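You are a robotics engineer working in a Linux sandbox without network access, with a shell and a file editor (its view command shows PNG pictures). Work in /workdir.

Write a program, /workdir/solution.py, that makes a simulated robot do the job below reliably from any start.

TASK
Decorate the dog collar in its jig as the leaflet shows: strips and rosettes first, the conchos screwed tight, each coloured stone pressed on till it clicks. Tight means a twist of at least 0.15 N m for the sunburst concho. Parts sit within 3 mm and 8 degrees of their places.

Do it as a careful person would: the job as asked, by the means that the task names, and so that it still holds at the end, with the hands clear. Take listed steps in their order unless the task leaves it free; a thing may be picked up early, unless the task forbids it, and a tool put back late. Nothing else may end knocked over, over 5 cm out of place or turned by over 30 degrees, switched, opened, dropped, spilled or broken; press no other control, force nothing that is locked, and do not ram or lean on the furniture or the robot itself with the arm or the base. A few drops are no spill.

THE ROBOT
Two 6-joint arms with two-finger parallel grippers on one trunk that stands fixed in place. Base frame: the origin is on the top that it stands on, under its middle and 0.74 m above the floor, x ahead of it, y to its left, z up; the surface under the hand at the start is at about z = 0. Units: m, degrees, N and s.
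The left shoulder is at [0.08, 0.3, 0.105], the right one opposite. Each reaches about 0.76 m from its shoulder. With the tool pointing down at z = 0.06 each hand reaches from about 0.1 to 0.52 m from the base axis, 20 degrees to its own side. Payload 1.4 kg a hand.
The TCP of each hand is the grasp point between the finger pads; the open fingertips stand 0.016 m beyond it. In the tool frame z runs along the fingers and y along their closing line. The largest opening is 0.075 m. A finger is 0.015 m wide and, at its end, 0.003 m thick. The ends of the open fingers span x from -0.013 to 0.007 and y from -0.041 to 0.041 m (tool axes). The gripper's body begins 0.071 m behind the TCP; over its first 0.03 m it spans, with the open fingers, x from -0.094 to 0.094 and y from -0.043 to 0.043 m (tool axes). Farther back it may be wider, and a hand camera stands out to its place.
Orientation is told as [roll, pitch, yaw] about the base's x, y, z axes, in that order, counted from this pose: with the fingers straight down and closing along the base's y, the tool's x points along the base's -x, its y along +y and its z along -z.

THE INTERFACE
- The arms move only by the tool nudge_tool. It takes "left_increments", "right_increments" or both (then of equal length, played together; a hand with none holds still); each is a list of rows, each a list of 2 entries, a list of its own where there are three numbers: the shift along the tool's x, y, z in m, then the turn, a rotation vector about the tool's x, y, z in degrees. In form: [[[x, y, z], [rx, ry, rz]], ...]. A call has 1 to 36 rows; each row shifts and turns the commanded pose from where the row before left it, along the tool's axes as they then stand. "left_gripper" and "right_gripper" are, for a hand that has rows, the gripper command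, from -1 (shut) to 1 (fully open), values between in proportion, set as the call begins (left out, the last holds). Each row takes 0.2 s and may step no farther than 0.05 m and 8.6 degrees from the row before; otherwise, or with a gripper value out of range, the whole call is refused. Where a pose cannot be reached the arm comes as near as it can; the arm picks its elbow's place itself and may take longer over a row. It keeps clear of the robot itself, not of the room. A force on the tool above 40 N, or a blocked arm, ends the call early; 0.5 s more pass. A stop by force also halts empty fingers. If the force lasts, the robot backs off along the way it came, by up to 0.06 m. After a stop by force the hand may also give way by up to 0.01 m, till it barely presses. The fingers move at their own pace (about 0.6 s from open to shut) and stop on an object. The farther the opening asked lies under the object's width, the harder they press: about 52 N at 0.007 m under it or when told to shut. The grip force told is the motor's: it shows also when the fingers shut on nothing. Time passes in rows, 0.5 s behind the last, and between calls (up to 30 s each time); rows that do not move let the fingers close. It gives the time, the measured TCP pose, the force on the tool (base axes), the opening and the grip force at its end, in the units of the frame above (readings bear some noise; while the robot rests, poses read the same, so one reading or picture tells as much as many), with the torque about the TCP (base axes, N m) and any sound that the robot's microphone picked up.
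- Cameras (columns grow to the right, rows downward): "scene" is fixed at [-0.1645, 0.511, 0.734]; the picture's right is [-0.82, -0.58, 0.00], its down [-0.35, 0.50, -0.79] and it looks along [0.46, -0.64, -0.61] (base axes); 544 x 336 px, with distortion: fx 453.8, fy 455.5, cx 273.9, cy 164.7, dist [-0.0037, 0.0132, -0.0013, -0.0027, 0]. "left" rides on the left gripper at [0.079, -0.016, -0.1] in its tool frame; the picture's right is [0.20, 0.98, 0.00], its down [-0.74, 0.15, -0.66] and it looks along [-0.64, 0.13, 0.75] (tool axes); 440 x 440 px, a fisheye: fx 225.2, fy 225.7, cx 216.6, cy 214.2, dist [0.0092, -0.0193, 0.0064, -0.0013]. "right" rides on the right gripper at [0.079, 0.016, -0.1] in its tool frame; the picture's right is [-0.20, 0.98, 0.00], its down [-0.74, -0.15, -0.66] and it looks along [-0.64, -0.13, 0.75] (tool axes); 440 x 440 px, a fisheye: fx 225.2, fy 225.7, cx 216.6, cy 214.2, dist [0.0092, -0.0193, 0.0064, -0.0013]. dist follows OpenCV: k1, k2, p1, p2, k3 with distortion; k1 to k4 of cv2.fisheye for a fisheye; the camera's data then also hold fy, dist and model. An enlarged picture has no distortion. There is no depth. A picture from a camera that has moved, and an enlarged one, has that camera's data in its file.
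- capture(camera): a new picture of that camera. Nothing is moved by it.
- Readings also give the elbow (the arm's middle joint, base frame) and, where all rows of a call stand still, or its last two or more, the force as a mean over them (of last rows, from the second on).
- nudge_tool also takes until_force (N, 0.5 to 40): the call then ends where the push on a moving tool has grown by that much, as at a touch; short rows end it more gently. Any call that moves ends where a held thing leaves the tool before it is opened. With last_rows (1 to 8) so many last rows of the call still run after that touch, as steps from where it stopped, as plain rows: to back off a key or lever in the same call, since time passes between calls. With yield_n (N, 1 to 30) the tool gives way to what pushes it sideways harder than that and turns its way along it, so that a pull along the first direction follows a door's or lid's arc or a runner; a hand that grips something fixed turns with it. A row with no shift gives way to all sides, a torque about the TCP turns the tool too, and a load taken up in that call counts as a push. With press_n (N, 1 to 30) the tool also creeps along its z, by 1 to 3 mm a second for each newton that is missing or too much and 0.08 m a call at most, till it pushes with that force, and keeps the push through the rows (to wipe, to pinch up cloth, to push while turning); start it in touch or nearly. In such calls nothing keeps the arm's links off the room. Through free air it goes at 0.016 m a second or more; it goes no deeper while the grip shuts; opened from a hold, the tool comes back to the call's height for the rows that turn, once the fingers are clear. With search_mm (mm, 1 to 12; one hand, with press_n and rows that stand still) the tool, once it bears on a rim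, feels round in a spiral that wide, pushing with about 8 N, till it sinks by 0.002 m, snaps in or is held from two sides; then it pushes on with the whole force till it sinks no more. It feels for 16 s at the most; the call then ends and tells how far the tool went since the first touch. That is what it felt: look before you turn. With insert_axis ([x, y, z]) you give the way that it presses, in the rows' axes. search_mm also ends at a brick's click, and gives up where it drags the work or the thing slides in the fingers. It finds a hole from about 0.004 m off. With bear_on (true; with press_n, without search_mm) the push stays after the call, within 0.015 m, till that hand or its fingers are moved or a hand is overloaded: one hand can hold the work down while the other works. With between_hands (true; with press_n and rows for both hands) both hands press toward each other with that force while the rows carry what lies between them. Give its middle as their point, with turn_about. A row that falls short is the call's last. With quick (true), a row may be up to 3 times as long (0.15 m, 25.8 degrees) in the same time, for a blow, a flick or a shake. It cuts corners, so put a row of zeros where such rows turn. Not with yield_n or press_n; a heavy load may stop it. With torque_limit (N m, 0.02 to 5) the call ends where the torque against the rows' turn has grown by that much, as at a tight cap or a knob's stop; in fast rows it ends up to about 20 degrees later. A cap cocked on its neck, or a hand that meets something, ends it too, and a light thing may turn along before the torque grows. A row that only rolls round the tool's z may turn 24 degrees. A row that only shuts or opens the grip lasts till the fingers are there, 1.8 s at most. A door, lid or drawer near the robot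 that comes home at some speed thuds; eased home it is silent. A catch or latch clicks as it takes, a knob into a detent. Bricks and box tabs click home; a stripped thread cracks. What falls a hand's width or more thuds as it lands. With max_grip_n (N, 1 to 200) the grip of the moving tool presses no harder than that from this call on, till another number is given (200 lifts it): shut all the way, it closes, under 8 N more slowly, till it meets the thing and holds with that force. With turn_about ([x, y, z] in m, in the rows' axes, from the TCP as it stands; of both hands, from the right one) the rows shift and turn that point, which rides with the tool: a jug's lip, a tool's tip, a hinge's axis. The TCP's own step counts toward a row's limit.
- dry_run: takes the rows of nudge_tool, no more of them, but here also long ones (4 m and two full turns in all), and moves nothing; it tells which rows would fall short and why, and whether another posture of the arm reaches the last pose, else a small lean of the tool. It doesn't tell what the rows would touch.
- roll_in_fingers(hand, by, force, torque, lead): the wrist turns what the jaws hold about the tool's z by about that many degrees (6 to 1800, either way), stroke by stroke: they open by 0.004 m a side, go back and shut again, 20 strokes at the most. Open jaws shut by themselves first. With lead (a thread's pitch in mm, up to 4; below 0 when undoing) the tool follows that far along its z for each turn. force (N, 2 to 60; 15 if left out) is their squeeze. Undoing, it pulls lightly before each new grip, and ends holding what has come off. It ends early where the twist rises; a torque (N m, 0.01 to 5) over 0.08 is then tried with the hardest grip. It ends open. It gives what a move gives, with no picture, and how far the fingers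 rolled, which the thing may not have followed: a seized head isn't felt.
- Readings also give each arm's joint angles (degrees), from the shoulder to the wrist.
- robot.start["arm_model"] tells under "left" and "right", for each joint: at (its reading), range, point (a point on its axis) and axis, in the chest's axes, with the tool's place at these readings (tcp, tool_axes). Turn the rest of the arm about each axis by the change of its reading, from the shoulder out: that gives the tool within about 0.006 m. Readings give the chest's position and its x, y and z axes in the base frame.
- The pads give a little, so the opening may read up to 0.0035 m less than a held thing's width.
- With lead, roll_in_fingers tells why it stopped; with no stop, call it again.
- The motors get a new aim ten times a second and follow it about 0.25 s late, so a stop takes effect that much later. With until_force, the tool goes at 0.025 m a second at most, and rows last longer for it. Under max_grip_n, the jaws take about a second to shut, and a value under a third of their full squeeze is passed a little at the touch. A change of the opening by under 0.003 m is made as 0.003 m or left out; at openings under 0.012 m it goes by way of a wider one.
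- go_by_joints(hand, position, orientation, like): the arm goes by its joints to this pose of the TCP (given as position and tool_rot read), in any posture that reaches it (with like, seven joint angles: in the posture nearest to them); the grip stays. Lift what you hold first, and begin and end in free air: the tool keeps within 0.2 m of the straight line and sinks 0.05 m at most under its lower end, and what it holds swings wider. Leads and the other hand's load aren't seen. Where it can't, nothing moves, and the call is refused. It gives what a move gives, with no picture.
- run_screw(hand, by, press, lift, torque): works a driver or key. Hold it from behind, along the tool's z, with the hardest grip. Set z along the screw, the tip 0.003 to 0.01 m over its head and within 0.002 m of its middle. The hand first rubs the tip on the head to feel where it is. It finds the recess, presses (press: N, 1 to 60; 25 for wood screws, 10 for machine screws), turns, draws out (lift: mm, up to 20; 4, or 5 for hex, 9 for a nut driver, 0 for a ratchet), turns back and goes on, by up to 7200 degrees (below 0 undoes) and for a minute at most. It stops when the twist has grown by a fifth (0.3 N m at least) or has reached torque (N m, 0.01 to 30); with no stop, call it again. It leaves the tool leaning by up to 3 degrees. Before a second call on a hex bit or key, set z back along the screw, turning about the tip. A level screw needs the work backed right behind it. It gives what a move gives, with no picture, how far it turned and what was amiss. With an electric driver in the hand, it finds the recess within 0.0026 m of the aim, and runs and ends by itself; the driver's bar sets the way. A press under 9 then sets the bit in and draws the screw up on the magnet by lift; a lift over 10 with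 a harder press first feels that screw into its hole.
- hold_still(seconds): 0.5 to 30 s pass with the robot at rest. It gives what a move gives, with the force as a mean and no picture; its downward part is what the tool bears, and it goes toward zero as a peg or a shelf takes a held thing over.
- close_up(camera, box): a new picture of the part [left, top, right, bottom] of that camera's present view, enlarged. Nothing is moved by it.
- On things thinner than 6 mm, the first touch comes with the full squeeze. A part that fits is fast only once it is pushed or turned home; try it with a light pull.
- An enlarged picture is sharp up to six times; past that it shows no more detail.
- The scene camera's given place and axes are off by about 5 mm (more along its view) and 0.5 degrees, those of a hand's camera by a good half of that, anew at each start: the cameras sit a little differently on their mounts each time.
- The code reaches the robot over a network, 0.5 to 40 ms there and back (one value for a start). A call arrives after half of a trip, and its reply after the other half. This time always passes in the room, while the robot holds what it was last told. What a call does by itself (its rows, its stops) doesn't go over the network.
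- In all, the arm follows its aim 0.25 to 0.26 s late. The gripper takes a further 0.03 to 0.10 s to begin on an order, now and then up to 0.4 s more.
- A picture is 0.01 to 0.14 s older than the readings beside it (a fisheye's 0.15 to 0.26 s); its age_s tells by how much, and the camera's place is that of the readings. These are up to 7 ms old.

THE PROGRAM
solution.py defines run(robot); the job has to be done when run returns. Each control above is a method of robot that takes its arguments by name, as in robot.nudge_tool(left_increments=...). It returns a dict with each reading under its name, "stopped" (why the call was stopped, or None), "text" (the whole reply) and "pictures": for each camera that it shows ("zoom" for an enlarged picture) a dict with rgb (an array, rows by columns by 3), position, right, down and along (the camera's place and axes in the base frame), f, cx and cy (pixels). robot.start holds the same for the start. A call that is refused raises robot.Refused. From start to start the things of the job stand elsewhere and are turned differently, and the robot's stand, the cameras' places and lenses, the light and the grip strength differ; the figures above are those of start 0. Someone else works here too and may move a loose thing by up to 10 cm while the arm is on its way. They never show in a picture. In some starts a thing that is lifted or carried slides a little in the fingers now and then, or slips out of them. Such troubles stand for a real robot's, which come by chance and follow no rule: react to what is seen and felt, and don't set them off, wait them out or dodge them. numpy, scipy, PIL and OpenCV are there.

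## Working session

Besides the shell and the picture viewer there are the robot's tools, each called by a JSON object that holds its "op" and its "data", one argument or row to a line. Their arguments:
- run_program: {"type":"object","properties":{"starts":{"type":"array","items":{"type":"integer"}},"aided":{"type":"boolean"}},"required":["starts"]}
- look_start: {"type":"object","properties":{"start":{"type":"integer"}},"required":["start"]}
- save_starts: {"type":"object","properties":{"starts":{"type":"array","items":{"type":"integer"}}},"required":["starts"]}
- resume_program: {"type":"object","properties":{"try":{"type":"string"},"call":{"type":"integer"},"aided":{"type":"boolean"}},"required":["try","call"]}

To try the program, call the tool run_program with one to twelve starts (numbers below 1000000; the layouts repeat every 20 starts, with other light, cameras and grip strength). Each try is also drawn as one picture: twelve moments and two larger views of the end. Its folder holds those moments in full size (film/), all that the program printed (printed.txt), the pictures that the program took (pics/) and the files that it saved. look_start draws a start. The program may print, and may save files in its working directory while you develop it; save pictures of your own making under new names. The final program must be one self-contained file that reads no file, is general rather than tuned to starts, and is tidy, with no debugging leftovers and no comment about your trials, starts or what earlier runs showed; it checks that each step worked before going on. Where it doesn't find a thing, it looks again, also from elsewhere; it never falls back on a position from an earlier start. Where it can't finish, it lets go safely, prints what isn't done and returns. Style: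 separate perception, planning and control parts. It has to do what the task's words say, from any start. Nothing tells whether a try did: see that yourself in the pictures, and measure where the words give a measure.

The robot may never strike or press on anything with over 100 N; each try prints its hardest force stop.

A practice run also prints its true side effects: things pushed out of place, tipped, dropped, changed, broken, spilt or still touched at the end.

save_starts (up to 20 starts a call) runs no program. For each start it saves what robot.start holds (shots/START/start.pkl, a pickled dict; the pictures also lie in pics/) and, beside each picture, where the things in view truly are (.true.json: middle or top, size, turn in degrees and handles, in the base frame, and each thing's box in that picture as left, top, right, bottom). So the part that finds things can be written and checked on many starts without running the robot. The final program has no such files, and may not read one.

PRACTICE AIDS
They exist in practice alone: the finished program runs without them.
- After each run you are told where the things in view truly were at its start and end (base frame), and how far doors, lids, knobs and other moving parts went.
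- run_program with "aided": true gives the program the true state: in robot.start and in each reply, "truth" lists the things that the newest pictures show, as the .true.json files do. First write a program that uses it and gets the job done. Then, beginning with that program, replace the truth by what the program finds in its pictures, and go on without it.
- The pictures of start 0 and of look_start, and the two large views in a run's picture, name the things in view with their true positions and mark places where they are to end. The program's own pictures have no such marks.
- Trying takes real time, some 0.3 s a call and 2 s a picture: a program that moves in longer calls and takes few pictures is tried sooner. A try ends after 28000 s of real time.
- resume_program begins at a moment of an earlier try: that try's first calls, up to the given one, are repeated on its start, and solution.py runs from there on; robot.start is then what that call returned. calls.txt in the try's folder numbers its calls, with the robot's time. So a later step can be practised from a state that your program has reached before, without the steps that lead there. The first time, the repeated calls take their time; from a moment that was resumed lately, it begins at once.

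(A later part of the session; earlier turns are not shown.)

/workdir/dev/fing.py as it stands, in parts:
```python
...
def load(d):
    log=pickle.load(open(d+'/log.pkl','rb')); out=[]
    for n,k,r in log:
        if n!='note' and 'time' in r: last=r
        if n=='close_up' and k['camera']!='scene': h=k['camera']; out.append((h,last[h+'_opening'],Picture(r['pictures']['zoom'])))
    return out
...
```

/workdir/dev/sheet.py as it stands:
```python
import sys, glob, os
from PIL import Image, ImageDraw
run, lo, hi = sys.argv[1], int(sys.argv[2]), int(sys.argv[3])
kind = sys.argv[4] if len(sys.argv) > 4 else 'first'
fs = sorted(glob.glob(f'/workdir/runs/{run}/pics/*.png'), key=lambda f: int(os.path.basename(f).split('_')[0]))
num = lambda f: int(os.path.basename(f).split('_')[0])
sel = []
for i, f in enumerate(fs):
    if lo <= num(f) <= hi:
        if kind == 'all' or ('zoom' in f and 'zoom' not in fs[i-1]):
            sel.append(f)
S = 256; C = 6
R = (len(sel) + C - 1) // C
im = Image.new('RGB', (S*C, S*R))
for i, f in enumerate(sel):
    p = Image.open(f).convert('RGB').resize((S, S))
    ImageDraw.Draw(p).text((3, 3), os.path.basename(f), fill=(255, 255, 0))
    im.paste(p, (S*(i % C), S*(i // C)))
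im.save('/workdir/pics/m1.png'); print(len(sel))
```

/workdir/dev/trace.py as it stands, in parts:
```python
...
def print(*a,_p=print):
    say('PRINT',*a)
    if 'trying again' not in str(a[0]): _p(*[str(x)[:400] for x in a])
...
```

```bash
cd /workdir && cat src/f_hand.py; cat dev/trace.py
```

```text
# ======================================================================================
# Control
# ======================================================================================

class Trouble(Exception):
    """A step didn't go as planned; it may be tried again."""


class Hopeless(Exception):
    """The job can't be carried on."""


class Hand:
    """One arm with its gripper and camera. Tool poses are true ones, in the bench frame.

    held is the part in the fingers, with its pose in the tool's frame.
    """

    # The angle by which friction holds each joint off its aim, and each joint's stiffness.
    SLACK = np.array([0.3, 0.8, 0.5, 0.62, 0.58, 0.42]) * DEG
    STIFFNESS = np.array([80.0, 80.0, 80.0, 10.0, 10.0, 10.0])
    MOST_ROWS = 36

    def __init__(self, robot, name, bench):
        self.robot, self.name = robot, name
        self.chain = Chain(robot.start, name)
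        self.heard, self.held = "", None
        self.read(robot.start)
        self.aim, self.bias = self.joints, np.zeros(6)
        self.commanded = self.chain.forward(self.aim)
        self.lens = Picture(robot.start["pictures"][name])
        mount = inverse(self.chain.forward(self.joints)) @ self.lens.stated_pose
        self.model = ArmModel(self.chain, inverse(bench), mount)

    # ---- readings

    def read(self, reply):
        told = Rotation.from_euler("xyz", reply[self.name + "_tool_rot"], degrees=True)
        rounded = np.array(reply[self.name + "_joint angles"])[Chain.JOINTS] * DEG
        exact = self.chain.backward(
            pose(reply[self.name + "_position"], told.as_matrix() @ TOOL_DOWN), rounded)
        self.joints = rounded if exact is None else exact
        self.opening = reply[self.name + "_opening"]
        self.heard += str(reply.get("heard") or "")
        self.reply = reply

    @property
    def tool(self):
        return self.model.tool(self.joints)

    def joints_for(self, tool, near=None):
        joints = self.model.joints_for(tool, self.joints if near is None else near)
        if joints is None or self.chain.margin(joints) < 0:
            raise Trouble(f"the {self.name} hand can't reach a pose")
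        return joints

    @property
    def twist(self):
        """The torque about the vertical that resists a clockwise turn."""
        return self.reply[self.name + "_ft_torque"][2]

    @property
    def clicked(self):
        """Whether a stone was heard to snap home, and not to pop off again."""
        return self.heard.rfind("snap") > self.heard.rfind("pop")

    @property
    def carried(self):
        return Part(self.held.shape, self.tool @ self.held.frame, self.held.misses)

    def has(self, shape):
        return -5 * MM < self.opening - 2 * shape.RADIUS < 2 * MM

    # ---- moves

    def jump(self, tool):
        """Goes to a nearby pose by the robot's own path, which fixes anew what the arm aims at."""
        aim = self.joints_for(tool)
        goal = self.chain.forward(aim)
        turn = Rotation.from_matrix(goal[:3, :3] @ TOOL_DOWN).as_euler("xyz", degrees=True)
        self.read(self.robot.go_by_joints(hand=self.name, position=goal[:3, 3].tolist(),
                                          orientation=turn.tolist()))
        self.aim, self.commanded = aim, goal

    def play(self, postures, **options):
        """Aims the joints at these postures in turn, 0.2 s each."""
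        for first in range(0, len(postures), self.MOST_ROWS):
            chunk = postures[first:first + self.MOST_ROWS]
            rows, commanded = [], self.commanded
            for joints in chunk:
                # The robot rounds the rows; each makes up for what the one before has lost.
                step = inverse(commanded) @ self.chain.forward(joints)
                shift, turn = step[:3, 3].round(4), (rotation_vector(step[:3, :3]) / DEG).round(2)
                commanded = commanded @ pose(shift, rotation(turn * DEG))
                rows.append([shift.tolist(), turn.tolist()])
            self.read(self.robot.nudge_tool(**{self.name + "_increments": rows}, **options))
            self.aim, self.commanded = chunk[-1], commanded
            if self.reply["stopped"]:
                self.aim, self.commanded = self.joints, self.chain.forward(self.joints)
                raise Trouble(f"the {self.name} hand was stopped: {self.reply['stopped']}")

    def travel(self, *tools, stride=0.03):
        """Goes through these poses; tells whether it got to the last."""
        postures = [self.aim]
        for tool in tools:
            postures += self.chain.ramp(postures[-1], self.model.joints_for(tool), stride)
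        self.play(postures[1:] + [postures[-1]])
        return np.linalg.norm(difference(tools[-1], self.tool)[:3]) < 0.02

    def rise(self, height):
        """Goes straight up, slowly, as far as the joints allow."""
        postures, start = [self.aim], self.model.tool(self.aim)
        for rise in np.arange(3 * MM, height + 1 * MM, 3 * MM):
            joints = self.model.joints_for(shifted(start, rise * UP), postures[-1])
            if joints is not None and self.chain.margin(joints) > 0:
                postures.append(joints)
        self.play(postures + [postures[-1]])

    def quiver(self, joints, strengths):
        """Swings of all joints across their slack that leave the tool's place nearly still."""
        swings = np.array(list(product((1, -1), repeat=6))[:32]) * self.SLACK
        shifts = swings @ self.model.jacobian(joints)[:3].T
        swing = swings[np.linalg.norm(shifts * [1, 1, 2], axis=1).argmin()]
        return np.outer(strengths * (-1) ** (np.arange(len(strengths)) // 2), swing)

    def shake_along(self, postures, swings=12):
        """Follows the postures with a quiver that ebbs at the last, so that friction can't hold."""
        ebb = np.repeat(np.linspace(1.7, 0.6, swings), 2)
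        strengths = np.r_[np.full(len(postures), 1.7), ebb, 0, 0]
        postures = np.vstack([postures, np.tile(postures[-1], (2 * swings + 2, 1))])
        self.play(postures + self.quiver(postures[-1], strengths))

    def settle(self, tool, tolerance=0.8 * MM, tries=2):
        """Brings the tool to a nearby pose in free air, as exactly as the joints allow."""
        goal = self.joints_for(tool)
        for _ in range(tries):
            self.shake_along(self.chain.ramp(self.aim, goal + self.bias, 5 * MM, 4 * DEG))
            self.bias = np.clip(self.bias + 0.4 * (goal - self.joints), -0.5 * DEG, 0.5 * DEG)
            error = np.linalg.norm(difference(tool, self.tool)[:3])
            if error < tolerance:
                break
            if error > 4 * MM:
                self.jump(tool)

    def glide(self, tool):
        """Creeps over to the pose, then up or down to it; what it meets can guide the hand."""
        level = shifted(tool, (self.model.tool(self.aim - self.bias) - tool)[2, 3] * UP)
        postures = [self.aim]
        for goal in (level, level, level, tool):
            aim = self.joints_for(goal) + self.bias
            postures += self.chain.ramp(postures[-1], aim, 0.6 * MM, 1 * DEG)
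        self.shake_along(postures[1:])

    def lower(self, tool):
        """Glides down to the pose or onto what is in the way; gives how far above it that ends."""
        def short():
            return self.tool[2, 3] - tool[2, 3]

        self.glide(tool)
        if abs(short()) > 1.1 * MM:
            self.glide(shifted(tool, -np.clip(short(), -1.3 * MM, 2 * MM) * UP))
        if short() > 1.5 * MM:
            self.glide(shifted(tool, (short() - 1.5 * MM) * UP))
        return short()

    def follow(self, tools):
        """Passes through closely spaced poses, each joint leading by its slack."""
        postures = [self.joints]
        for tool in tools:
            postures.append(self.joints_for(tool, postures[-1]))
        postures = np.array(postures[1:])
        lead = 0.8 * self.SLACK * np.clip(np.gradient(postures, axis=0) / (0.1 * DEG), -1, 1)
        postures += lead
        onset = self.chain.ramp(self.aim, postures[1], turn=8 * DEG)
        self.play([*onset, *postures[2:], postures[-1]])

    def press(self, forces, done):
        """Pushes down with each of these forces in turn till done() holds, and eases off."""
        rest, last = self.aim, 0.0
        per_newton = -self.model.jacobian(self.joints)[2] / self.STIFFNESS
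        for force in forces:
            if not done():
                self.shake_along(rest + np.outer(np.linspace(last, force, 8), per_newton), 4)
                last = force
        self.play(np.linspace(self.aim, self.joints + 2 * per_newton, 5)[1:])

    def set_opening(self, opening, **options):
        command = float(np.clip(2 * opening / Gripper.FULL_OPENING - 1, -1, 1))
        self.play([self.aim] * 5, **{self.name + "_gripper": command}, **options)

    def shut(self, force):
        self.set_opening(0.0, max_grip_n=force)
        self.play([self.aim] * 4)

    # ---- pictures

    def blockers(self):
        frame = inverse(self.model.mount)
        return [(solid, frame) for solid in Gripper.fingers(self.opening) + [Gripper.BODY]]

    def zoom(self, camera, point, radius):
        """An enlarged picture of a ball about the point, for the camera at that pose."""
        local = apply(inverse(camera), point)
        size = float(self.lens.size.min())
        half = np.clip(self.lens.focal[0] * radius / np.linalg.norm(local), size / 12, size / 4)
        middle = np.clip(self.lens.project(local), half, size - half)
        box = np.r_[middle - half, middle + half].tolist()
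        return Picture(self.robot.close_up(camera=self.name, box=box)["pictures"]["zoom"])

    def look(self, landmarks, close_up=None):
        """Takes a wide picture, maybe an enlarged one too, and finds where the camera is."""
        def locate(model):
            tool = model.tool(self.joints)
            look = Look(pictures, tool @ model.mount, blockers)
            look.fit = locate_camera(look, tool[:3, 3], model.uncertainty(self.joints), landmarks)
            return look

        blockers = self.blockers()
        pictures = [Picture(self.robot.capture(camera=self.name)["pictures"][self.name])]
        if close_up:
            pictures.append(self.zoom(self.tool @ self.model.mount, *close_up))
        if self.held:
            blockers.append((self.held.shape.solid, inverse(self.model.mount) @ self.held.frame))
        look = locate(self.model)
        if not look.fit and self.model.sightings:
            # An earlier look may have misled the model; a new one needs much of the bench in view.
            fresh = ArmModel(self.chain, self.model.base, self.model.mount)
            anew = locate(fresh)
            if anew.fit and anew.fit.matched > 150:
                self.model, look = fresh, anew
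        if look.fit:
            self.model.learn(self.joints, look.camera, look.fit.information)
        return look

    def enlarge(self, look, point, radius):
        return Look([look.pictures[0], self.zoom(look.camera, point, radius)], look.camera,
                    look.blockers)

    def finger_pictures(self):
        return [self.zoom(self.model.mount, np.array([0, side * self.opening / 2, 3 * MM]), 0.026)
                for side in (-1, 1)]

# ---- dev trace
import pickle as _pickle, time as _time, traceback as _tb
np.set_printoptions(suppress=True,linewidth=220,precision=1,floatmode='fixed')
_best_fit,_cheapest,_fit_edges,_find_held=best_fit,cheapest,fit_edges,find_held; _FITS=[]
def best_fit(*a):
    r=_best_fit(*a); identify.fit=Scene.find_on_fit=r[1]; _FITS.append(r); del _FITS[:-3]; return r
def cheapest(*a):
    r=_cheapest(*a); Planner.last_cost=r[0]; return r
def fit_edges(*a):
    r=fit_mount.fit=_fit_edges(*a); return r
def find_held(look,held):
    _FITS.clear(); r=_find_held(look,held); find_held.info=[]
    for name,(p,f) in zip(('firm','slid'),_FITS): find_held.info+=[name,f.support,twist_of(p.frame@inverse(held.frame),held.middle)]
    return r
_U=np.array([MM]*3+[DEG]*3); _LOG=open('verbose.txt','w'); _PK=open('looks.pkl','wb'); _S={'n':0,'t':0,'truth':None,'job':None}
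_TIMES={}; _T0=_time.time(); Job.PASSES=9
def say(*a): _LOG.write(' '.join(map(str,(_S['n'],)+a))+'\n'); _LOG.flush()
class _Rec:
    def __init__(s,robot): s.robot=robot; s.Refused=robot.Refused; s.start=robot.start
    def __getattr__(s,n):
        def f(**k):
            t0=_time.time()
            try: r=getattr(s.robot,n)(**k)
            except s.Refused as e: say('REFUSED',n,str(e)[:200]); raise
            _S['n']+=1; c=_TIMES.setdefault(n,[0,0,0]); c[0]+=1; c[1]+=_time.time()-t0; c[2]+=r.get('time',_S['t'])-_S['t']; _S['t']=r.get('time',_S['t'])
            if r.get('truth') is not None: _S['truth']=r['truth']
            if r.get('heard'): say('HEARD',r['heard'])
            if r.get('stopped'): say('STOPPED',r['stopped'],r['text'][:300])
            return r
        return f
def _wrap(owner,name,after):
    old=getattr(owner,name)
    def new(*a,**k):
        t=_time.time(); r=old(*a,**k); _S['dt']=_time.time()-t; after(r,*a,**k); return r
    setattr(owner,name,new)
def _d(T): return '%s %s'%(T[:3,3]/MM,np.round(Rotation.from_matrix(T[:3,:3]@TOOL_DOWN).as_euler('ZYX',degrees=True)).astype(int))
def _p(p): return p and '%s %s %s t%.0f'%(p.shape.colour,p.shape.name,p.frame[:3,3]/MM,p.tilt/DEG)
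def _save(tag,h,l):
    pics=[dict(p.__dict__,rgb=cv2.imencode('.jpg',p.rgb.astype(np.uint8),[1,96])[1]) for p in l.pictures]; sc=_S['job'].scene
    _pickle.dump(dict(n=_S['n'],tag=tag,h=h.name,q=h.joints,pics=pics,camera=l.camera,mount=h.model.mount,opening=h.opening,held=h.held and (h.held.shape.name,h.held.shape.colour,h.held.frame),truth=_S['truth'],collar=sc.collar_pose,filled=len(sc.filled)),_PK); _PK.flush()
_look=Hand.look
def _look2(h,*a):
    P=h.tool; l=_look(h,*a); say('  look',h.name[0],'FAIL' if not l.fit else '%s %.2f'%(difference(h.tool,P)/_U,l.fit.support)); _save('look',h,l); return l
Hand.look=_look2
_wrap(Hand,'enlarge',lambda l,h,*a:_save('enlarge',h,l))
def _state(tag): return lambda r,h,T,*a,**k: say(' ',tag,difference(h.tool,T)/_U,'F',np.array(h.reply[h.name+'_force']),'q',np.round((h.joints-h.aim)/DEG*100).astype(int).tolist(),np.round(h.bias/DEG*100).astype(int).tolist())
for _n in('settle','glide'): _wrap(Hand,_n,_state(_n))
_wrap(Hand,'travel',lambda r,h,*T,**k: say('  travel',h.name[0],len(T),_d(T[-1]),'err',difference(h.tool,T[-1])[:3]/MM))
_wrap(Hand,'jump',lambda r,h,T: say('  JUMP',h.name[0],difference(h.tool,T)[:3]/MM))
_wrap(Hand,'shut',lambda r,h,f: say('  shut',f,h.opening,h.reply[h.name+'_gripper_force']))
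_wrap(Planner,'grasp',lambda g,P,seat,*a: say('GRASP',seat.shape.name,seat.y,g and (g.hand.name,_p(g.part),_d(g.tool),round(g.opening,4),round(float(P.last_cost),1)),'%.1fs'%_S['dt']))
_wrap(Planner,'resting_place',lambda T,P,h,seat: say('REST',T is not None and _d(T),P.last_cost,'%.1fs'%_S['dt']))
_wrap(Scene,'discover',lambda p,s,l,kind,place,yaw: say('  discover',kind,place[:2]/MM,_p(p),'%.2f'%identify.fit.score))
_wrap(Scene,'refresh',lambda ok,s,l,p: say('  refresh',ok,_p(p)))
_wrap(Scene,'find_collar',lambda sup,s,l,y: say('  collar',twist_of(s.collar_pose,np.array([0,y,Collar.TOP]))/_U,'%.2f'%sup))
_wrap(Scene,'find_on',lambda p,s,l,seat: say('  on',seat.shape.name,p and twist_of(inverse(s.seated(seat).frame)@p.frame,np.zeros(3))/_U,'%.2f'%s.find_on_fit.support))
_wrap(Job,'check_held',lambda r,j,l: say('  held',*[x/_U if isinstance(x,np.ndarray) else round(x,2) if isinstance(x,float) else x for x in find_held.info],j.hand.held.frame[:3,3]/MM))
_wrap(Job,'sight',lambda r,j,seat: say('  PART at',(r[1]-[0,seat.y,0])/MM,'tilt %.1f'%(j.hand.carried.tilt/DEG)))
_wrap(Job,'survey',lambda r,j: say('SURVEY',len(j.scene.loose)))
_wrap(Job,'fasten',lambda r,j,seat: say('DONE',seat,'t=%.0f real=%.0f'%(_S['t'],_time.time()-_T0)))
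_TW=[]
_wrap(Hand,'follow',lambda r,h,T: _TW.append(round(100*h.twist)))
def _stroke(r,j,seat,sweep,height,snug): say('  stroke h=%.1f'%(height/MM),round((sweep[0]-sweep[1])/DEG),_TW,j.hand.opening); _TW.clear()
_wrap(Job,'stroke',_stroke)
_init=Job.__init__
def _init2(j,robot): _S['job']=j; _init(j,robot)
Job.__init__=_init2
def print(*a,_p=print):
    say('PRINT',*a)
    if 'trying again' not in str(a[0]): _p(*[str(x)[:400] for x in a])
_Trouble=Trouble.__init__
def _tr(s,*a): _Trouble(s,*a); say('TROUBLE',*a)
Trouble.__init__=_tr
_run=run
def run(robot):
    t=_time.time()
    try: _run(_Rec(robot))
    except Exception: print('CRASH',_tb.format_exc()[-250:]); say(_tb.format_exc())
    say('TIMES',{k:np.round(v).astype(int).tolist() for k,v in _TIMES.items()},'cpu',round(_time.process_time()))
    print('calls',_S['n'],'sim',_S['t'],'real %.0f'%(_time.time()-t))
```

```bash
cd /workdir && python3 dev/sheet.py 032_start206 716 772 all; cat runs/032_start206/pics/763_zoom.json; echo; cat runs/032_start206/pics/762_left.json; ls runs/032_start206/pics | sed -n '560,600p' | tr '\n' ' '
```

```text
36
{"position": [0.1927, 0.0458, 0.0576], "right": [-0.152, 0.9762, -0.1547], "down": [0.0532, 0.1644, 0.985], "along": [0.987, 0.1414, -0.0769], "f": 1275.4, "cx": 207.5, "cy": 483.7, "age_s": 0.216}
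{"position": [0.1927, 0.0458, 0.0576], "right": [-0.152, 0.9762, -0.1547], "down": [0.0532, 0.1644, 0.985], "along": [0.987, 0.1414, -0.0769], "f": 225.2, "cx": 216.6, "cy": 214.2, "fy": 225.7, "dist": [0.0092, -0.0193, 0.0064, -0.0013], "model": "fisheye", "age_s": 0.22}661_zoom.png 667_left.json 667_left.png 668_zoom.json 668_zoom.png 672_right.json 672_right.png 673_zoom.json 673_zoom.png 677_right.json 677_right.png 678_zoom.json 678_zoom.png 685_right.json 685_right.png 686_zoom.json 686_zoom.png 689_right.json 689_right.png 690_zoom.json 690_zoom.png 693_right.json 693_right.png 694_zoom.json 694_zoom.png 700_right.json 700_right.png 701_zoom.json 701_zoom.png 706_left.json 706_left.png 707_zoom.json 707_zoom.png 710_left.json 710_left.png 711_zoom.json 711_zoom.png 718_left.json 718_left.png 719_zoom.json 719_zoom.png 
```

View /workdir/pics/m1.png

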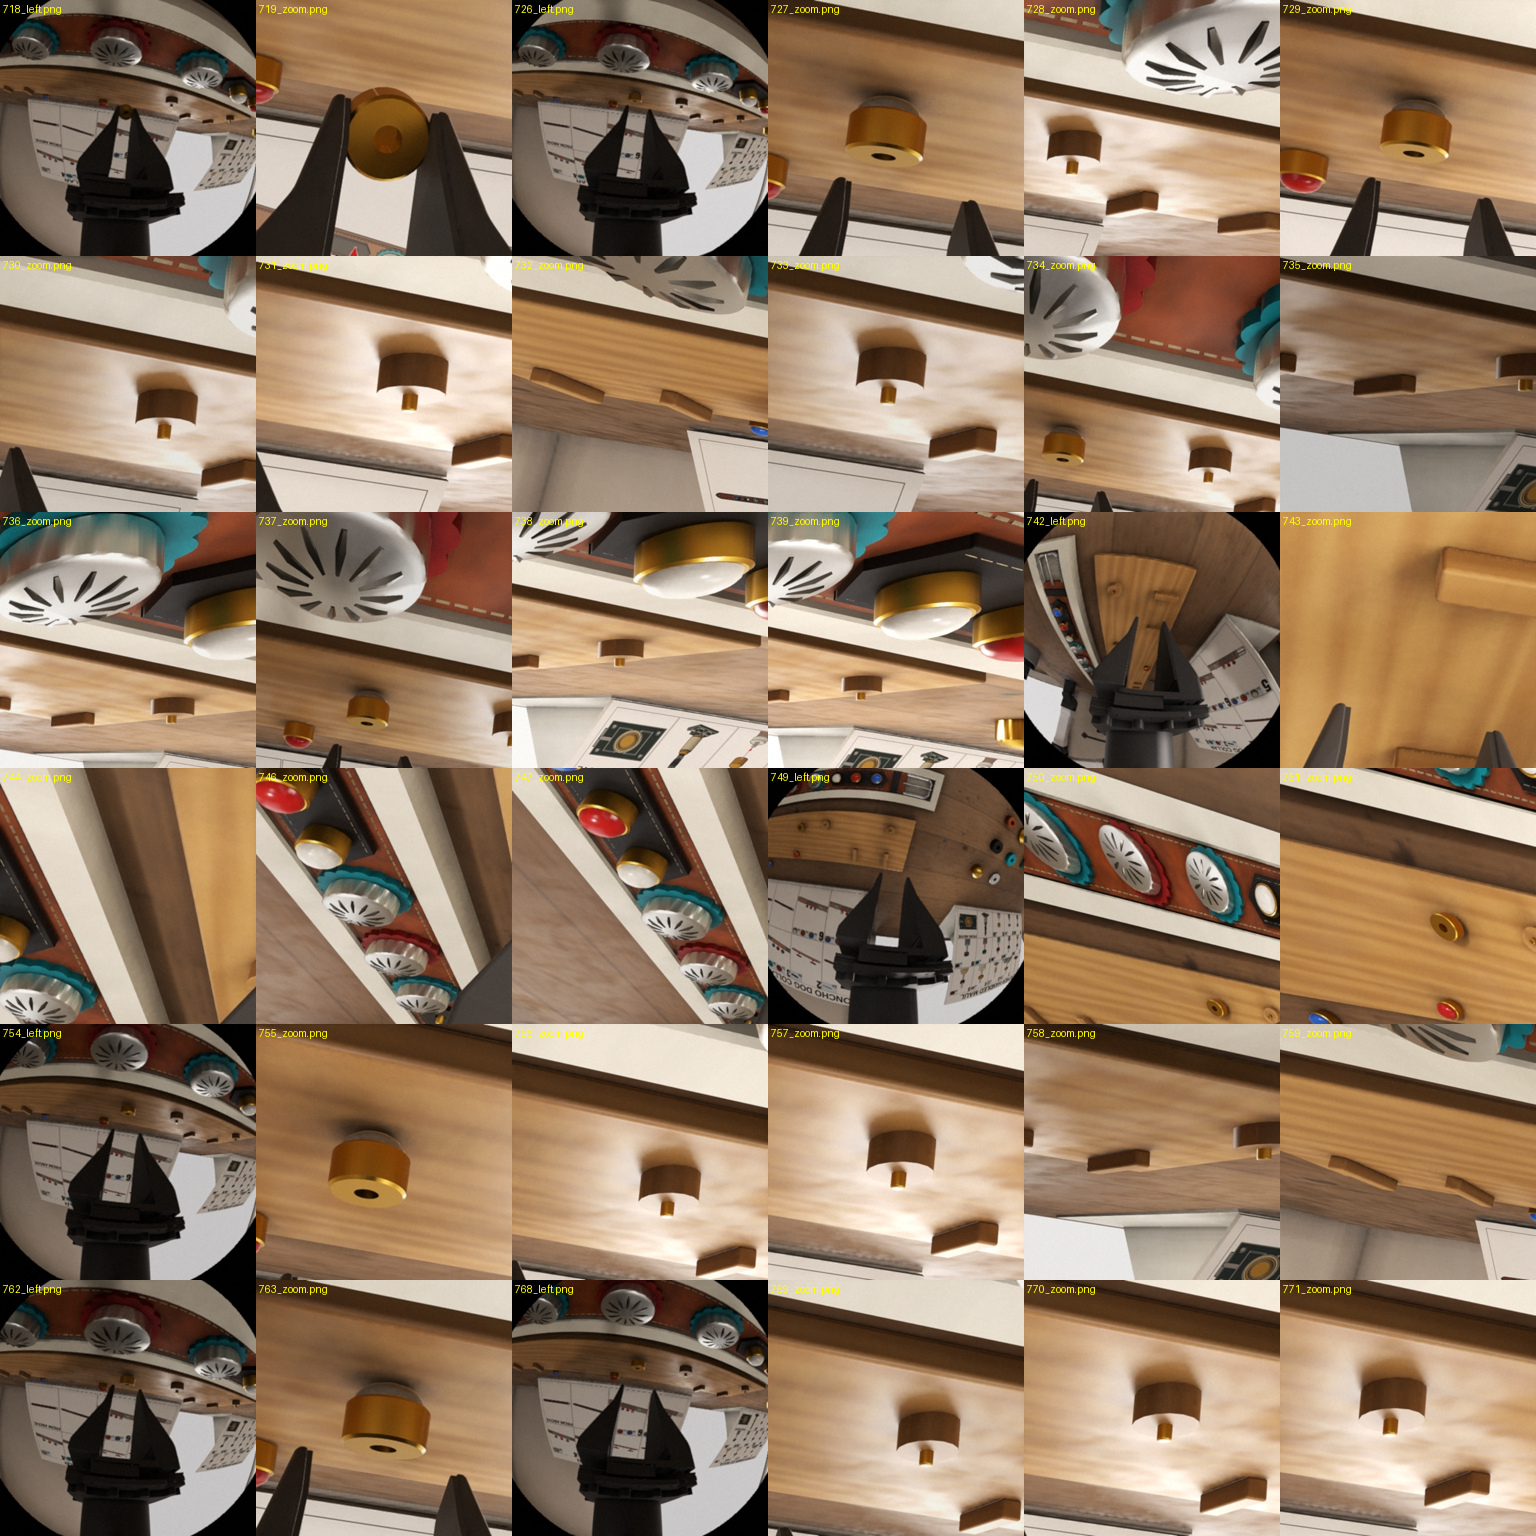

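```bash
cd /workdir && python3 - <<'EOF'
import json, numpy as np, glob, os
for n in (706,710,718,726,754,762,768,774,780,787,793,800,805):
    f=glob.glob(f'runs/032_start206/pics/{n}_left.json')
    if not f: continue
    j=json.load(open(f[0]))
    C=np.array([j['right'],j['down'],j['along']]).T
    M=np.array([[0.20,0.98,0],[-0.74,0.15,-0.66],[-0.64,0.13,0.75]]).T
    R=C@M.T
    print(n,j['position'],'tool z',R[:,2].round(2),'tool x',R[:,0].round(2),'lean',round(np.degrees(np.arccos(-R[2,2]/np.linalg.norm(R[:,2])))))
EOF
grep -n "misses" src/*.py; ls runs | grep -E "start(6|26|46|66|86|106|126|146|166)$"
```

```text
706 [0.2848, 0.0753, 0.1738] tool z [-0.53 -0.18 -0.83] tool x [-0.82 -0.15  0.55] lean 34
710 [0.265, 0.0724, 0.159] tool z [-0.47 -0.08 -0.88] tool x [-0.88 -0.01  0.47] lean 29
718 [0.1804, 0.0471, 0.0688] tool z [ 0.7  -0.01 -0.71] tool x [-0.71 -0.02 -0.7 ] lean 44
726 [0.1804, 0.0473, 0.0645] tool z [ 0.7   0.01 -0.71] tool x [-0.7  -0.02 -0.71] lean 45
754 [0.1922, 0.0476, 0.0749] tool z [ 0.7  -0.01 -0.71] tool x [-0.71 -0.01 -0.7 ] lean 44
762 [0.1927, 0.0458, 0.0576] tool z [ 0.71 -0.   -0.71] tool x [-0.7  -0.02 -0.71] lean 45
768 [0.1911, 0.0488, 0.0789] tool z [ 0.69  0.01 -0.72] tool x [-0.71 -0.   -0.7 ] lean 44
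774 [0.2654, 0.0482, 0.1541] tool z [ 0.02  0.   -1.  ] tool x [-1.   -0.02 -0.03] lean 1
780 [0.1932, 0.0453, 0.0771] tool z [ 0.69 -0.01 -0.72] tool x [-0.71 -0.02 -0.7 ] lean 44
787 [0.1916, 0.0453, 0.0574] tool z [ 0.7  -0.   -0.71] tool x [-0.7  -0.02 -0.71] lean 45
793 [0.1894, 0.0487, 0.0789] tool z [ 0.69  0.01 -0.72] tool x [-0.72 -0.01 -0.7 ] lean 44
800 [0.2648, 0.0486, 0.1543] tool z [ 0.03  0.   -1.  ] tool x [-1.   -0.01 -0.04] lean 2
805 [0.1938, 0.0445, 0.0776] tool z [ 0.7  -0.01 -0.72] tool x [-0.71 -0.02 -0.7 ] lean 44
src/d_parts.py:9:    """A part and its pose; misses lists the hands and poses whose grasps at it failed."""
src/d_parts.py:13:    misses: list = field(default_factory=list)
src/d_parts.py:324:        in_the_way = [part for part in self.loose if part not in begun and len(part.misses) < 4
src/e_plan.py:44:    return Part(held.shape, motion(twist, held.middle) @ frame, held.misses)
src/e_plan.py:193:                            for owner, missed in part.misses)
src/e_plan.py:206:                        for _, missed in part.misses if strip)
src/f_hand.py:71:        return Part(self.held.shape, self.tool @ self.held.frame, self.held.misses)
src/g_job.py:120:        part.misses.append((hand, grasp.tool))
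src/g_job.py:140:        part.misses.pop()
src/g_job.py:144:        hand.held = between_pads(Part(part.shape, inverse(hand.tool) @ drawn, part.misses))
src/g_job.py:298:        hand, name, misses = self.hand, seat.shape.name, self.hand.held.misses
src/g_job.py:309:            self.scene.note(Part(seat.shape, (part or self.scene.seated(seat)).frame, misses))
005_start26
010_start26
016_start46
020_start66
023_start66
024_start86
026_start106
026_start86
027_start126
028_start146
030_start166
031_start146
```

```bash
cd /workdir && cat dev/smoke.py; cat dev/common.py | head -40; cat dev/sub.py; ls dev; grep -n "GRASP stone\|REST\|TROUBLE" runs/030_start166/verbose.txt | tail -30;  grep -n "GRASP stone\|REST\|TROUBLE" runs/028_start146/verbose.txt | tail -14
```

```text
"""Runs solution.py against a stand-in robot: exact kinematics, perception replaced by an oracle."""
import sys,os,pickle,runpy,numpy as np,time
os.makedirs('/tmp/smoke',exist_ok=True); os.chdir('/tmp/smoke')
G={}; exec(compile(open('/workdir/solution.py').read(),'solution.py','exec'),G); globals().update({k:v for k,v in G.items() if k[0]!='_' and k!='print'})
start=pickle.load(open('/workdir/shots/%s/start.pkl'%(sys.argv[1] if len(sys.argv)>1 else 0),'rb'))
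class Robot:
    class Refused(Exception): pass
    def __init__(s):
        s.start=start; s.r=dict(start); s.ch={h:Chain(start,h) for h in HANDS}; s.n=0
        s.q={h:np.array(start[h+'_joint angles'])[Chain.JOINTS]*DEG for h in HANDS}; s.T={h:s.ch[h].forward(s.q[h]) for h in HANDS}
    def reply(s,h=None):
        s.n+=1
        if s.n>int(os.environ.get('N',60)): raise SystemExit('smoke ok')
        if h:
            q=s.ch[h].backward(s.T[h],s.q[h]); s.q[h]=s.q[h] if q is None else q; a=np.zeros(7); a[Chain.JOINTS]=s.q[h]/DEG
            s.r[h+'_joint angles']=a.tolist(); s.r[h+'_position']=s.T[h][:3,3].tolist(); s.r[h+'_tool_rot']=Rotation.from_matrix(s.T[h][:3,:3]@TOOL_DOWN).as_euler('xyz',degrees=True).tolist()
        return dict(s.r,stopped=None,text='',pictures=dict(start['pictures'],zoom=dict(start['pictures']['left'],model=None,dist=None)))
    def go_by_joints(s,hand,position,orientation,like=None):
        s.T[hand]=pose(position,Rotation.from_euler('xyz',orientation,degrees=True).as_matrix()@TOOL_DOWN); return s.reply(hand)
    def nudge_tool(s,**k):
        h='left' if 'left_increments' in k else 'right'; assert 1<=len(k[h+'_increments'])<=36
        for t,r in k[h+'_increments']:
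            assert np.linalg.norm(t)<=.05 and (np.linalg.norm(r)<=8.6 or np.linalg.norm(r[:2])<1e-3),(t,r)
            s.T[h]=s.T[h]@pose(t,rotation(np.array(r)*DEG))
        if h+'_gripper' in k: s.r[h+'_opening']=(k[h+'_gripper']+1)/2*.075
        return s.reply(h)
    def capture(s,camera): return s.reply()
    def close_up(s,camera,box): return s.reply()
G['run'](Robot())
import sys,pickle,time,glob
exec(''.join(open(f).read() for f in sorted(glob.glob('/workdir/src/[a-z]_*.py'))))
from scipy.optimize import least_squares
np.set_printoptions(suppress=True,linewidth=200,precision=2)
_best_fit,_cheapest,_fit_edges,_find_held=best_fit,cheapest,fit_edges,find_held; _FITS=[]
def best_fit(*a):
    r=_best_fit(*a); identify.fit=Scene.find_on_fit=r[1]; _FITS.append(r); del _FITS[:-3]; return r
def cheapest(*a):
    r=_cheapest(*a); Planner.last_cost=r[0]; return r
def fit_edges(*a):
    r=fit_mount.fit=_fit_edges(*a); return r
def find_held(look,held):
    _FITS.clear(); r=_find_held(look,held); find_held.info=[]
    for name,(p,f) in zip(('firm','slid'),_FITS): find_held.info+=[name,f.support,twist_of(p.frame@inverse(held.frame),held.middle)]
    return r
U=np.array([MM]*3+[DEG]*3)
def mkpic(d):
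    p=Picture.__new__(Picture); p.__dict__.update(d); p.rgb=np.asarray(p.rgb,np.float32); return p
def mklook(k):
    return Look([mkpic(d) for d in k['look']['pictures']],k['look']['camera'],[(s,inverse(k['mount'])) for s in Gripper.fingers(k['opening'])+[Gripper.BODY]])
def notes(pattern,name='look'):
    out=[]
    for d in sorted(glob.glob('/workdir/runs/'+pattern)):
        try: log=pickle.load(open(d+'/log.pkl','rb'))
        except FileNotFoundError: continue
        for n,k,r in log:
            if n=='note' and k==name: r['dir']=d.split('/')[-1]; out.append(r)
    return out
def show(look,i,edges=None,crop=None,size=None,gamma=0.8,label=None):
    p=look.pictures[i]; im=(255*(np.clip(p.rgb[:,:,::-1],0,255)/255)**gamma).astype(np.uint8); o=np.zeros(2)
    if crop is not None:
        c=p.project(look.local(crop[0])); r=crop[1]*p.focal[0]/np.linalg.norm(crop[0]-look.eye); o=np.round(c-r); n=int(2*r)
        im=cv2.warpAffine(im,np.array([[1,0,-o[0]],[0,1,-o[1]]]),(n,n))
    s=(size or im.shape[1])/im.shape[1]; im=cv2.resize(im,None,fx=s,fy=s,interpolation=cv2.INTER_CUBIC if s>1 else cv2.INTER_AREA)
    if size: im=cv2.resize(im,(size,size))
    if edges is not None:
        e=edges[~look.hidden(edges.points)]
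        for u in p.project(look.local(e.points)):
            u=(u-o+.5)*s-.5
            if abs(u).max()<3000: cv2.circle(im,tuple(np.round(u*8).astype(int)),6,(0,255,0),-1,cv2.LINE_AA,3)
def sub(path,old,new,count=1):
    path='/workdir/src/'+{'a':'a_base','b':'b_shapes','c':'c_picture','d':'d_parts','e':'e_plan','f':'f_hand','g':'g_job'}[path]+'.py' if len(path)==1 else path
    s=open(path).read(); assert old in s,(path,old[:70]); open(path,'w').write(s.replace(old,new,count))
def between(path,start,end,new):
    path='/workdir/src/'+{'a':'a_base','b':'b_shapes','c':'c_picture','d':'d_parts','e':'e_plan','f':'f_hand','g':'g_job'}[path]+'.py' if len(path)==1 else path
    s=open(path).read(); a=s.index(start); b=s.index(end,a) if end else len(s); open(path,'w').write(s[:a]+new+s[b:])
an1.py
b1.py
b10.py
b11.py
b2.py
b3.py
b4.py
b5.py
b6.py
b7.py
b8.py
b9.py
ba.py
ba2.pkl
ba2.py
ba3.pkl
ba3.py
ba4.pkl
ba4.py
ba5.pkl
ba5.py
ba6.pkl
ba6.py
ba7.py
c1.py
common.py
d1.py
d2.py
d3.py
d4.py
d5.py
d6.py
d7.py
e1.py
e2.py
e3.py
e30.py
e4.py
e5.py
e6.py
e7.py
e8.py
e9.py
ed1.py
ed2.py
ed3.py
ed4.py
fing.py
fing2.py
fing3.py
force.py
g1.py
h1.py
h2.py
h3.py
h4.py
h5.py
h6.py
h7.py
h8.py
h9.py
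harness.py
id1.py
k1.py
k10.py
k11.py
k2.py
k3.py
k4.py
k5.py
k6.py
k7.py
k8.py
k9.py
kin.py
layouts.pkl
lib0.py
lib1.py
mv.py
n10.pkl
o1.py
o2.py
o3.py
o4.py
old
ortho0.py
p0.py
p1.py
p2.py
plot.py
sheet.py
smoke.py
stiff.py
strips.pkl
sub.py
t1.py
t10.py
t11.py
t12.py
t13.py
t14.py
t15.py
t2.py
t3.py
t4.py
t5.py
t6.py
t7.py
t8.py
t9.py
tr.py
trace.py
u1.py
u2.py
u3.py
u4.py
u5.py
v1.py
v2.py
z1.py
z2.py
z3.py
z4.py
411:557 GRASP stone 0.16 ('left', 'blue stone [213.8 -75.5  -0.0] t0', '[214.2 -74.0  18.9] [75  6  0]', 0.026, 8.8) 1.6s
421:567 GRASP stone 0.16 ('left', 'blue stone [212.5 -75.3   0.5] t0', '[212.9 -73.7  19.4] [75  6  0]', 0.026, 7.3) 1.5s
450:593 GRASP stone 0.128 ('left', 'red stone [137.1  46.4   8.0] t0', '[137.1  46.4  27.0] [75  0  0]', 0.026, 1.3) 1.1s
455:598 GRASP stone 0.128 ('left', 'red stone [135.1  47.5   8.0] t0', '[135.1  47.4  27.0] [75  0  0]', 0.026, 1.0) 0.9s
484:625 GRASP stone 0.096 ('right', 'white stone [ 171.1 -331.3    0.0] t0', '[ 171.0 -331.3   19.0] [-15   0   0]', 0.026, 2.9) 0.5s
489:630 GRASP stone 0.096 ('right', 'white stone [ 167.0 -331.6   -2.3] t0', '[ 167.0 -331.6   16.7] [-15   0   0]', 0.026, 2.4) 0.6s
529:666 GRASP stone -0.096 ('left', 'white stone [45.2 31.1 12.1] t165', '[54.1 33.6 22.4] [10 35 -6]', 0.026, 52.1) 66.5s
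534:671 GRASP stone -0.096 ('left', 'white stone [45.0 31.6 12.1] t165', '[54.0 33.9 22.4] [ 9 35 -6]', 0.026, 51.9) 56.8s
540:680 REST [65.9 17.8 28.7] [  9 -44   0] 0.2378730975384431 1.0s
556:697 GRASP stone -0.096 ('left', 'white stone [72.5 19.6 15.9] t89', '[81.3 20.4 30.4] [ 5 20  0]', 0.026, 14.6) 0.6s
567:706 GRASP stone -0.096 None 0.2s
572:710 GRASP stone -0.096 ('left', 'white stone [71.8 17.9 16.3] t93', '[80.7 18.7 30.6] [ 5 20  0]', 0.026, 16.1) 0.4s
578:715 GRASP stone -0.096 ('left', 'white stone [72.2 17.5 16.5] t94', '[81.0 18.4 30.7] [ 6 20  0]', 0.026, 16.4) 0.5s
585:724 REST [68.8 -1.2 26.2] [  6 -44   0] 0.2222481399918314 0.6s
604:744 GRASP stone -0.096 ('left', 'white stone [77.9 -0.2  8.0] t0', '[77.9 -0.2 27.0] [0 0 0]', 0.026, 0.5) 0.6s
611:750 GRASP stone -0.096 ('left', 'white stone [76.6 -1.4  8.0] t0', '[76.5 -1.4 27.0] [0 0 0]', 0.026, 0.5) 0.6s
640:776 GRASP stone -0.128 ('left', 'red stone [155.7 -11.8   8.0] t0', '[155.7 -11.8  27.0] [0 0 0]', 0.026, 2.8) 0.4s
648:783 GRASP stone -0.128 ('left', 'red stone [155.7 -11.1   8.0] t0', '[155.6 -11.1  27.0] [0 0 0]', 0.026, 2.5) 0.4s
677:811 GRASP stone -0.16 ('right', 'blue stone [ 193.9 -140.5   -0.0] t0', '[ 193.9 -140.5   19.0] [0 0 0]', 0.026, 2.1) 0.2s
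683:817 GRASP stone -0.16 ('right', 'blue stone [ 193.4 -141.2   -0.0] t0', '[ 193.4 -141.2   19.0] [0 0 0]', 0.026, 1.5) 0.3s
561:690 GRASP stone 0.096 ('right', 'white stone [ 168.5 -328.7   -0.0] t0', '[ 168.5 -328.7   19.0] [-15   0   0]', 0.026, 2.5) 0.6s
590:716 GRASP stone -0.096 ('left', 'white stone [45.2 31.4 12.1] t169', '[54.2 34.3 22.4] [11 35 -6]', 0.026, 50.1) 62.9s
596:721 GRASP stone -0.096 ('left', 'white stone [44.9 30.8 12.1] t165', '[53.8 33.2 22.4] [10 35 -6]', 0.026, 51.7) 102.0s
604:731 REST [66.2 17.6 29.2] [ 10 -44   0] 0.2360558754956097 0.5s
619:747 GRASP stone -0.096 None 0.2s
625:751 GRASP stone -0.096 ('left', 'white stone [71.2 17.0 16.4] t94', '[80.0 17.7 30.6] [ 5 20  0]', 0.026, 16.4) 0.3s
631:756 GRASP stone -0.096 ('left', 'white stone [71.6 16.3 16.6] t95', '[80.4 16.9 30.7] [ 4 20  0]', 0.026, 16.7) 0.4s
638:765 REST [68.4 -0.9 26.7] [  5 -44   0] 0.2167357945159967 0.3s
658:786 GRASP stone -0.096 ('left', 'white stone [77.9  0.5  8.0] t0', '[77.9  0.5 27.0] [0 0 0]', 0.026, 0.3) 0.7s
667:793 GRASP stone -0.096 ('left', 'white stone [76.7 -1.1  8.0] t0', '[76.6 -1.1 27.0] [0 0 0]', 0.026, 0.3) 0.3s
707:829 GRASP stone -0.128 ('left', 'red stone [155.4 -11.9   8.0] t0', '[155.4 -11.9  27.0] [0 0 0]', 0.026, 2.4) 0.3s
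712:834 GRASP stone -0.128 ('left', 'red stone [155.7 -12.3   8.0] t0', '[155.7 -12.3  27.0] [0 0 0]', 0.026, 2.1) 0.3s
742:863 GRASP stone -0.16 ('right', 'blue stone [ 194.5 -140.3   -0.0] t0', '[ 194.5 -140.3   19.0] [0 0 0]', 0.026, 2.1) 0.4s
748:869 GRASP stone -0.16 ('right', 'blue stone [ 192.9 -141.6   -0.0] t0', '[ 192.9 -141.6   19.0] [0 0 0]', 0.026, 1.5) 0.3s
```

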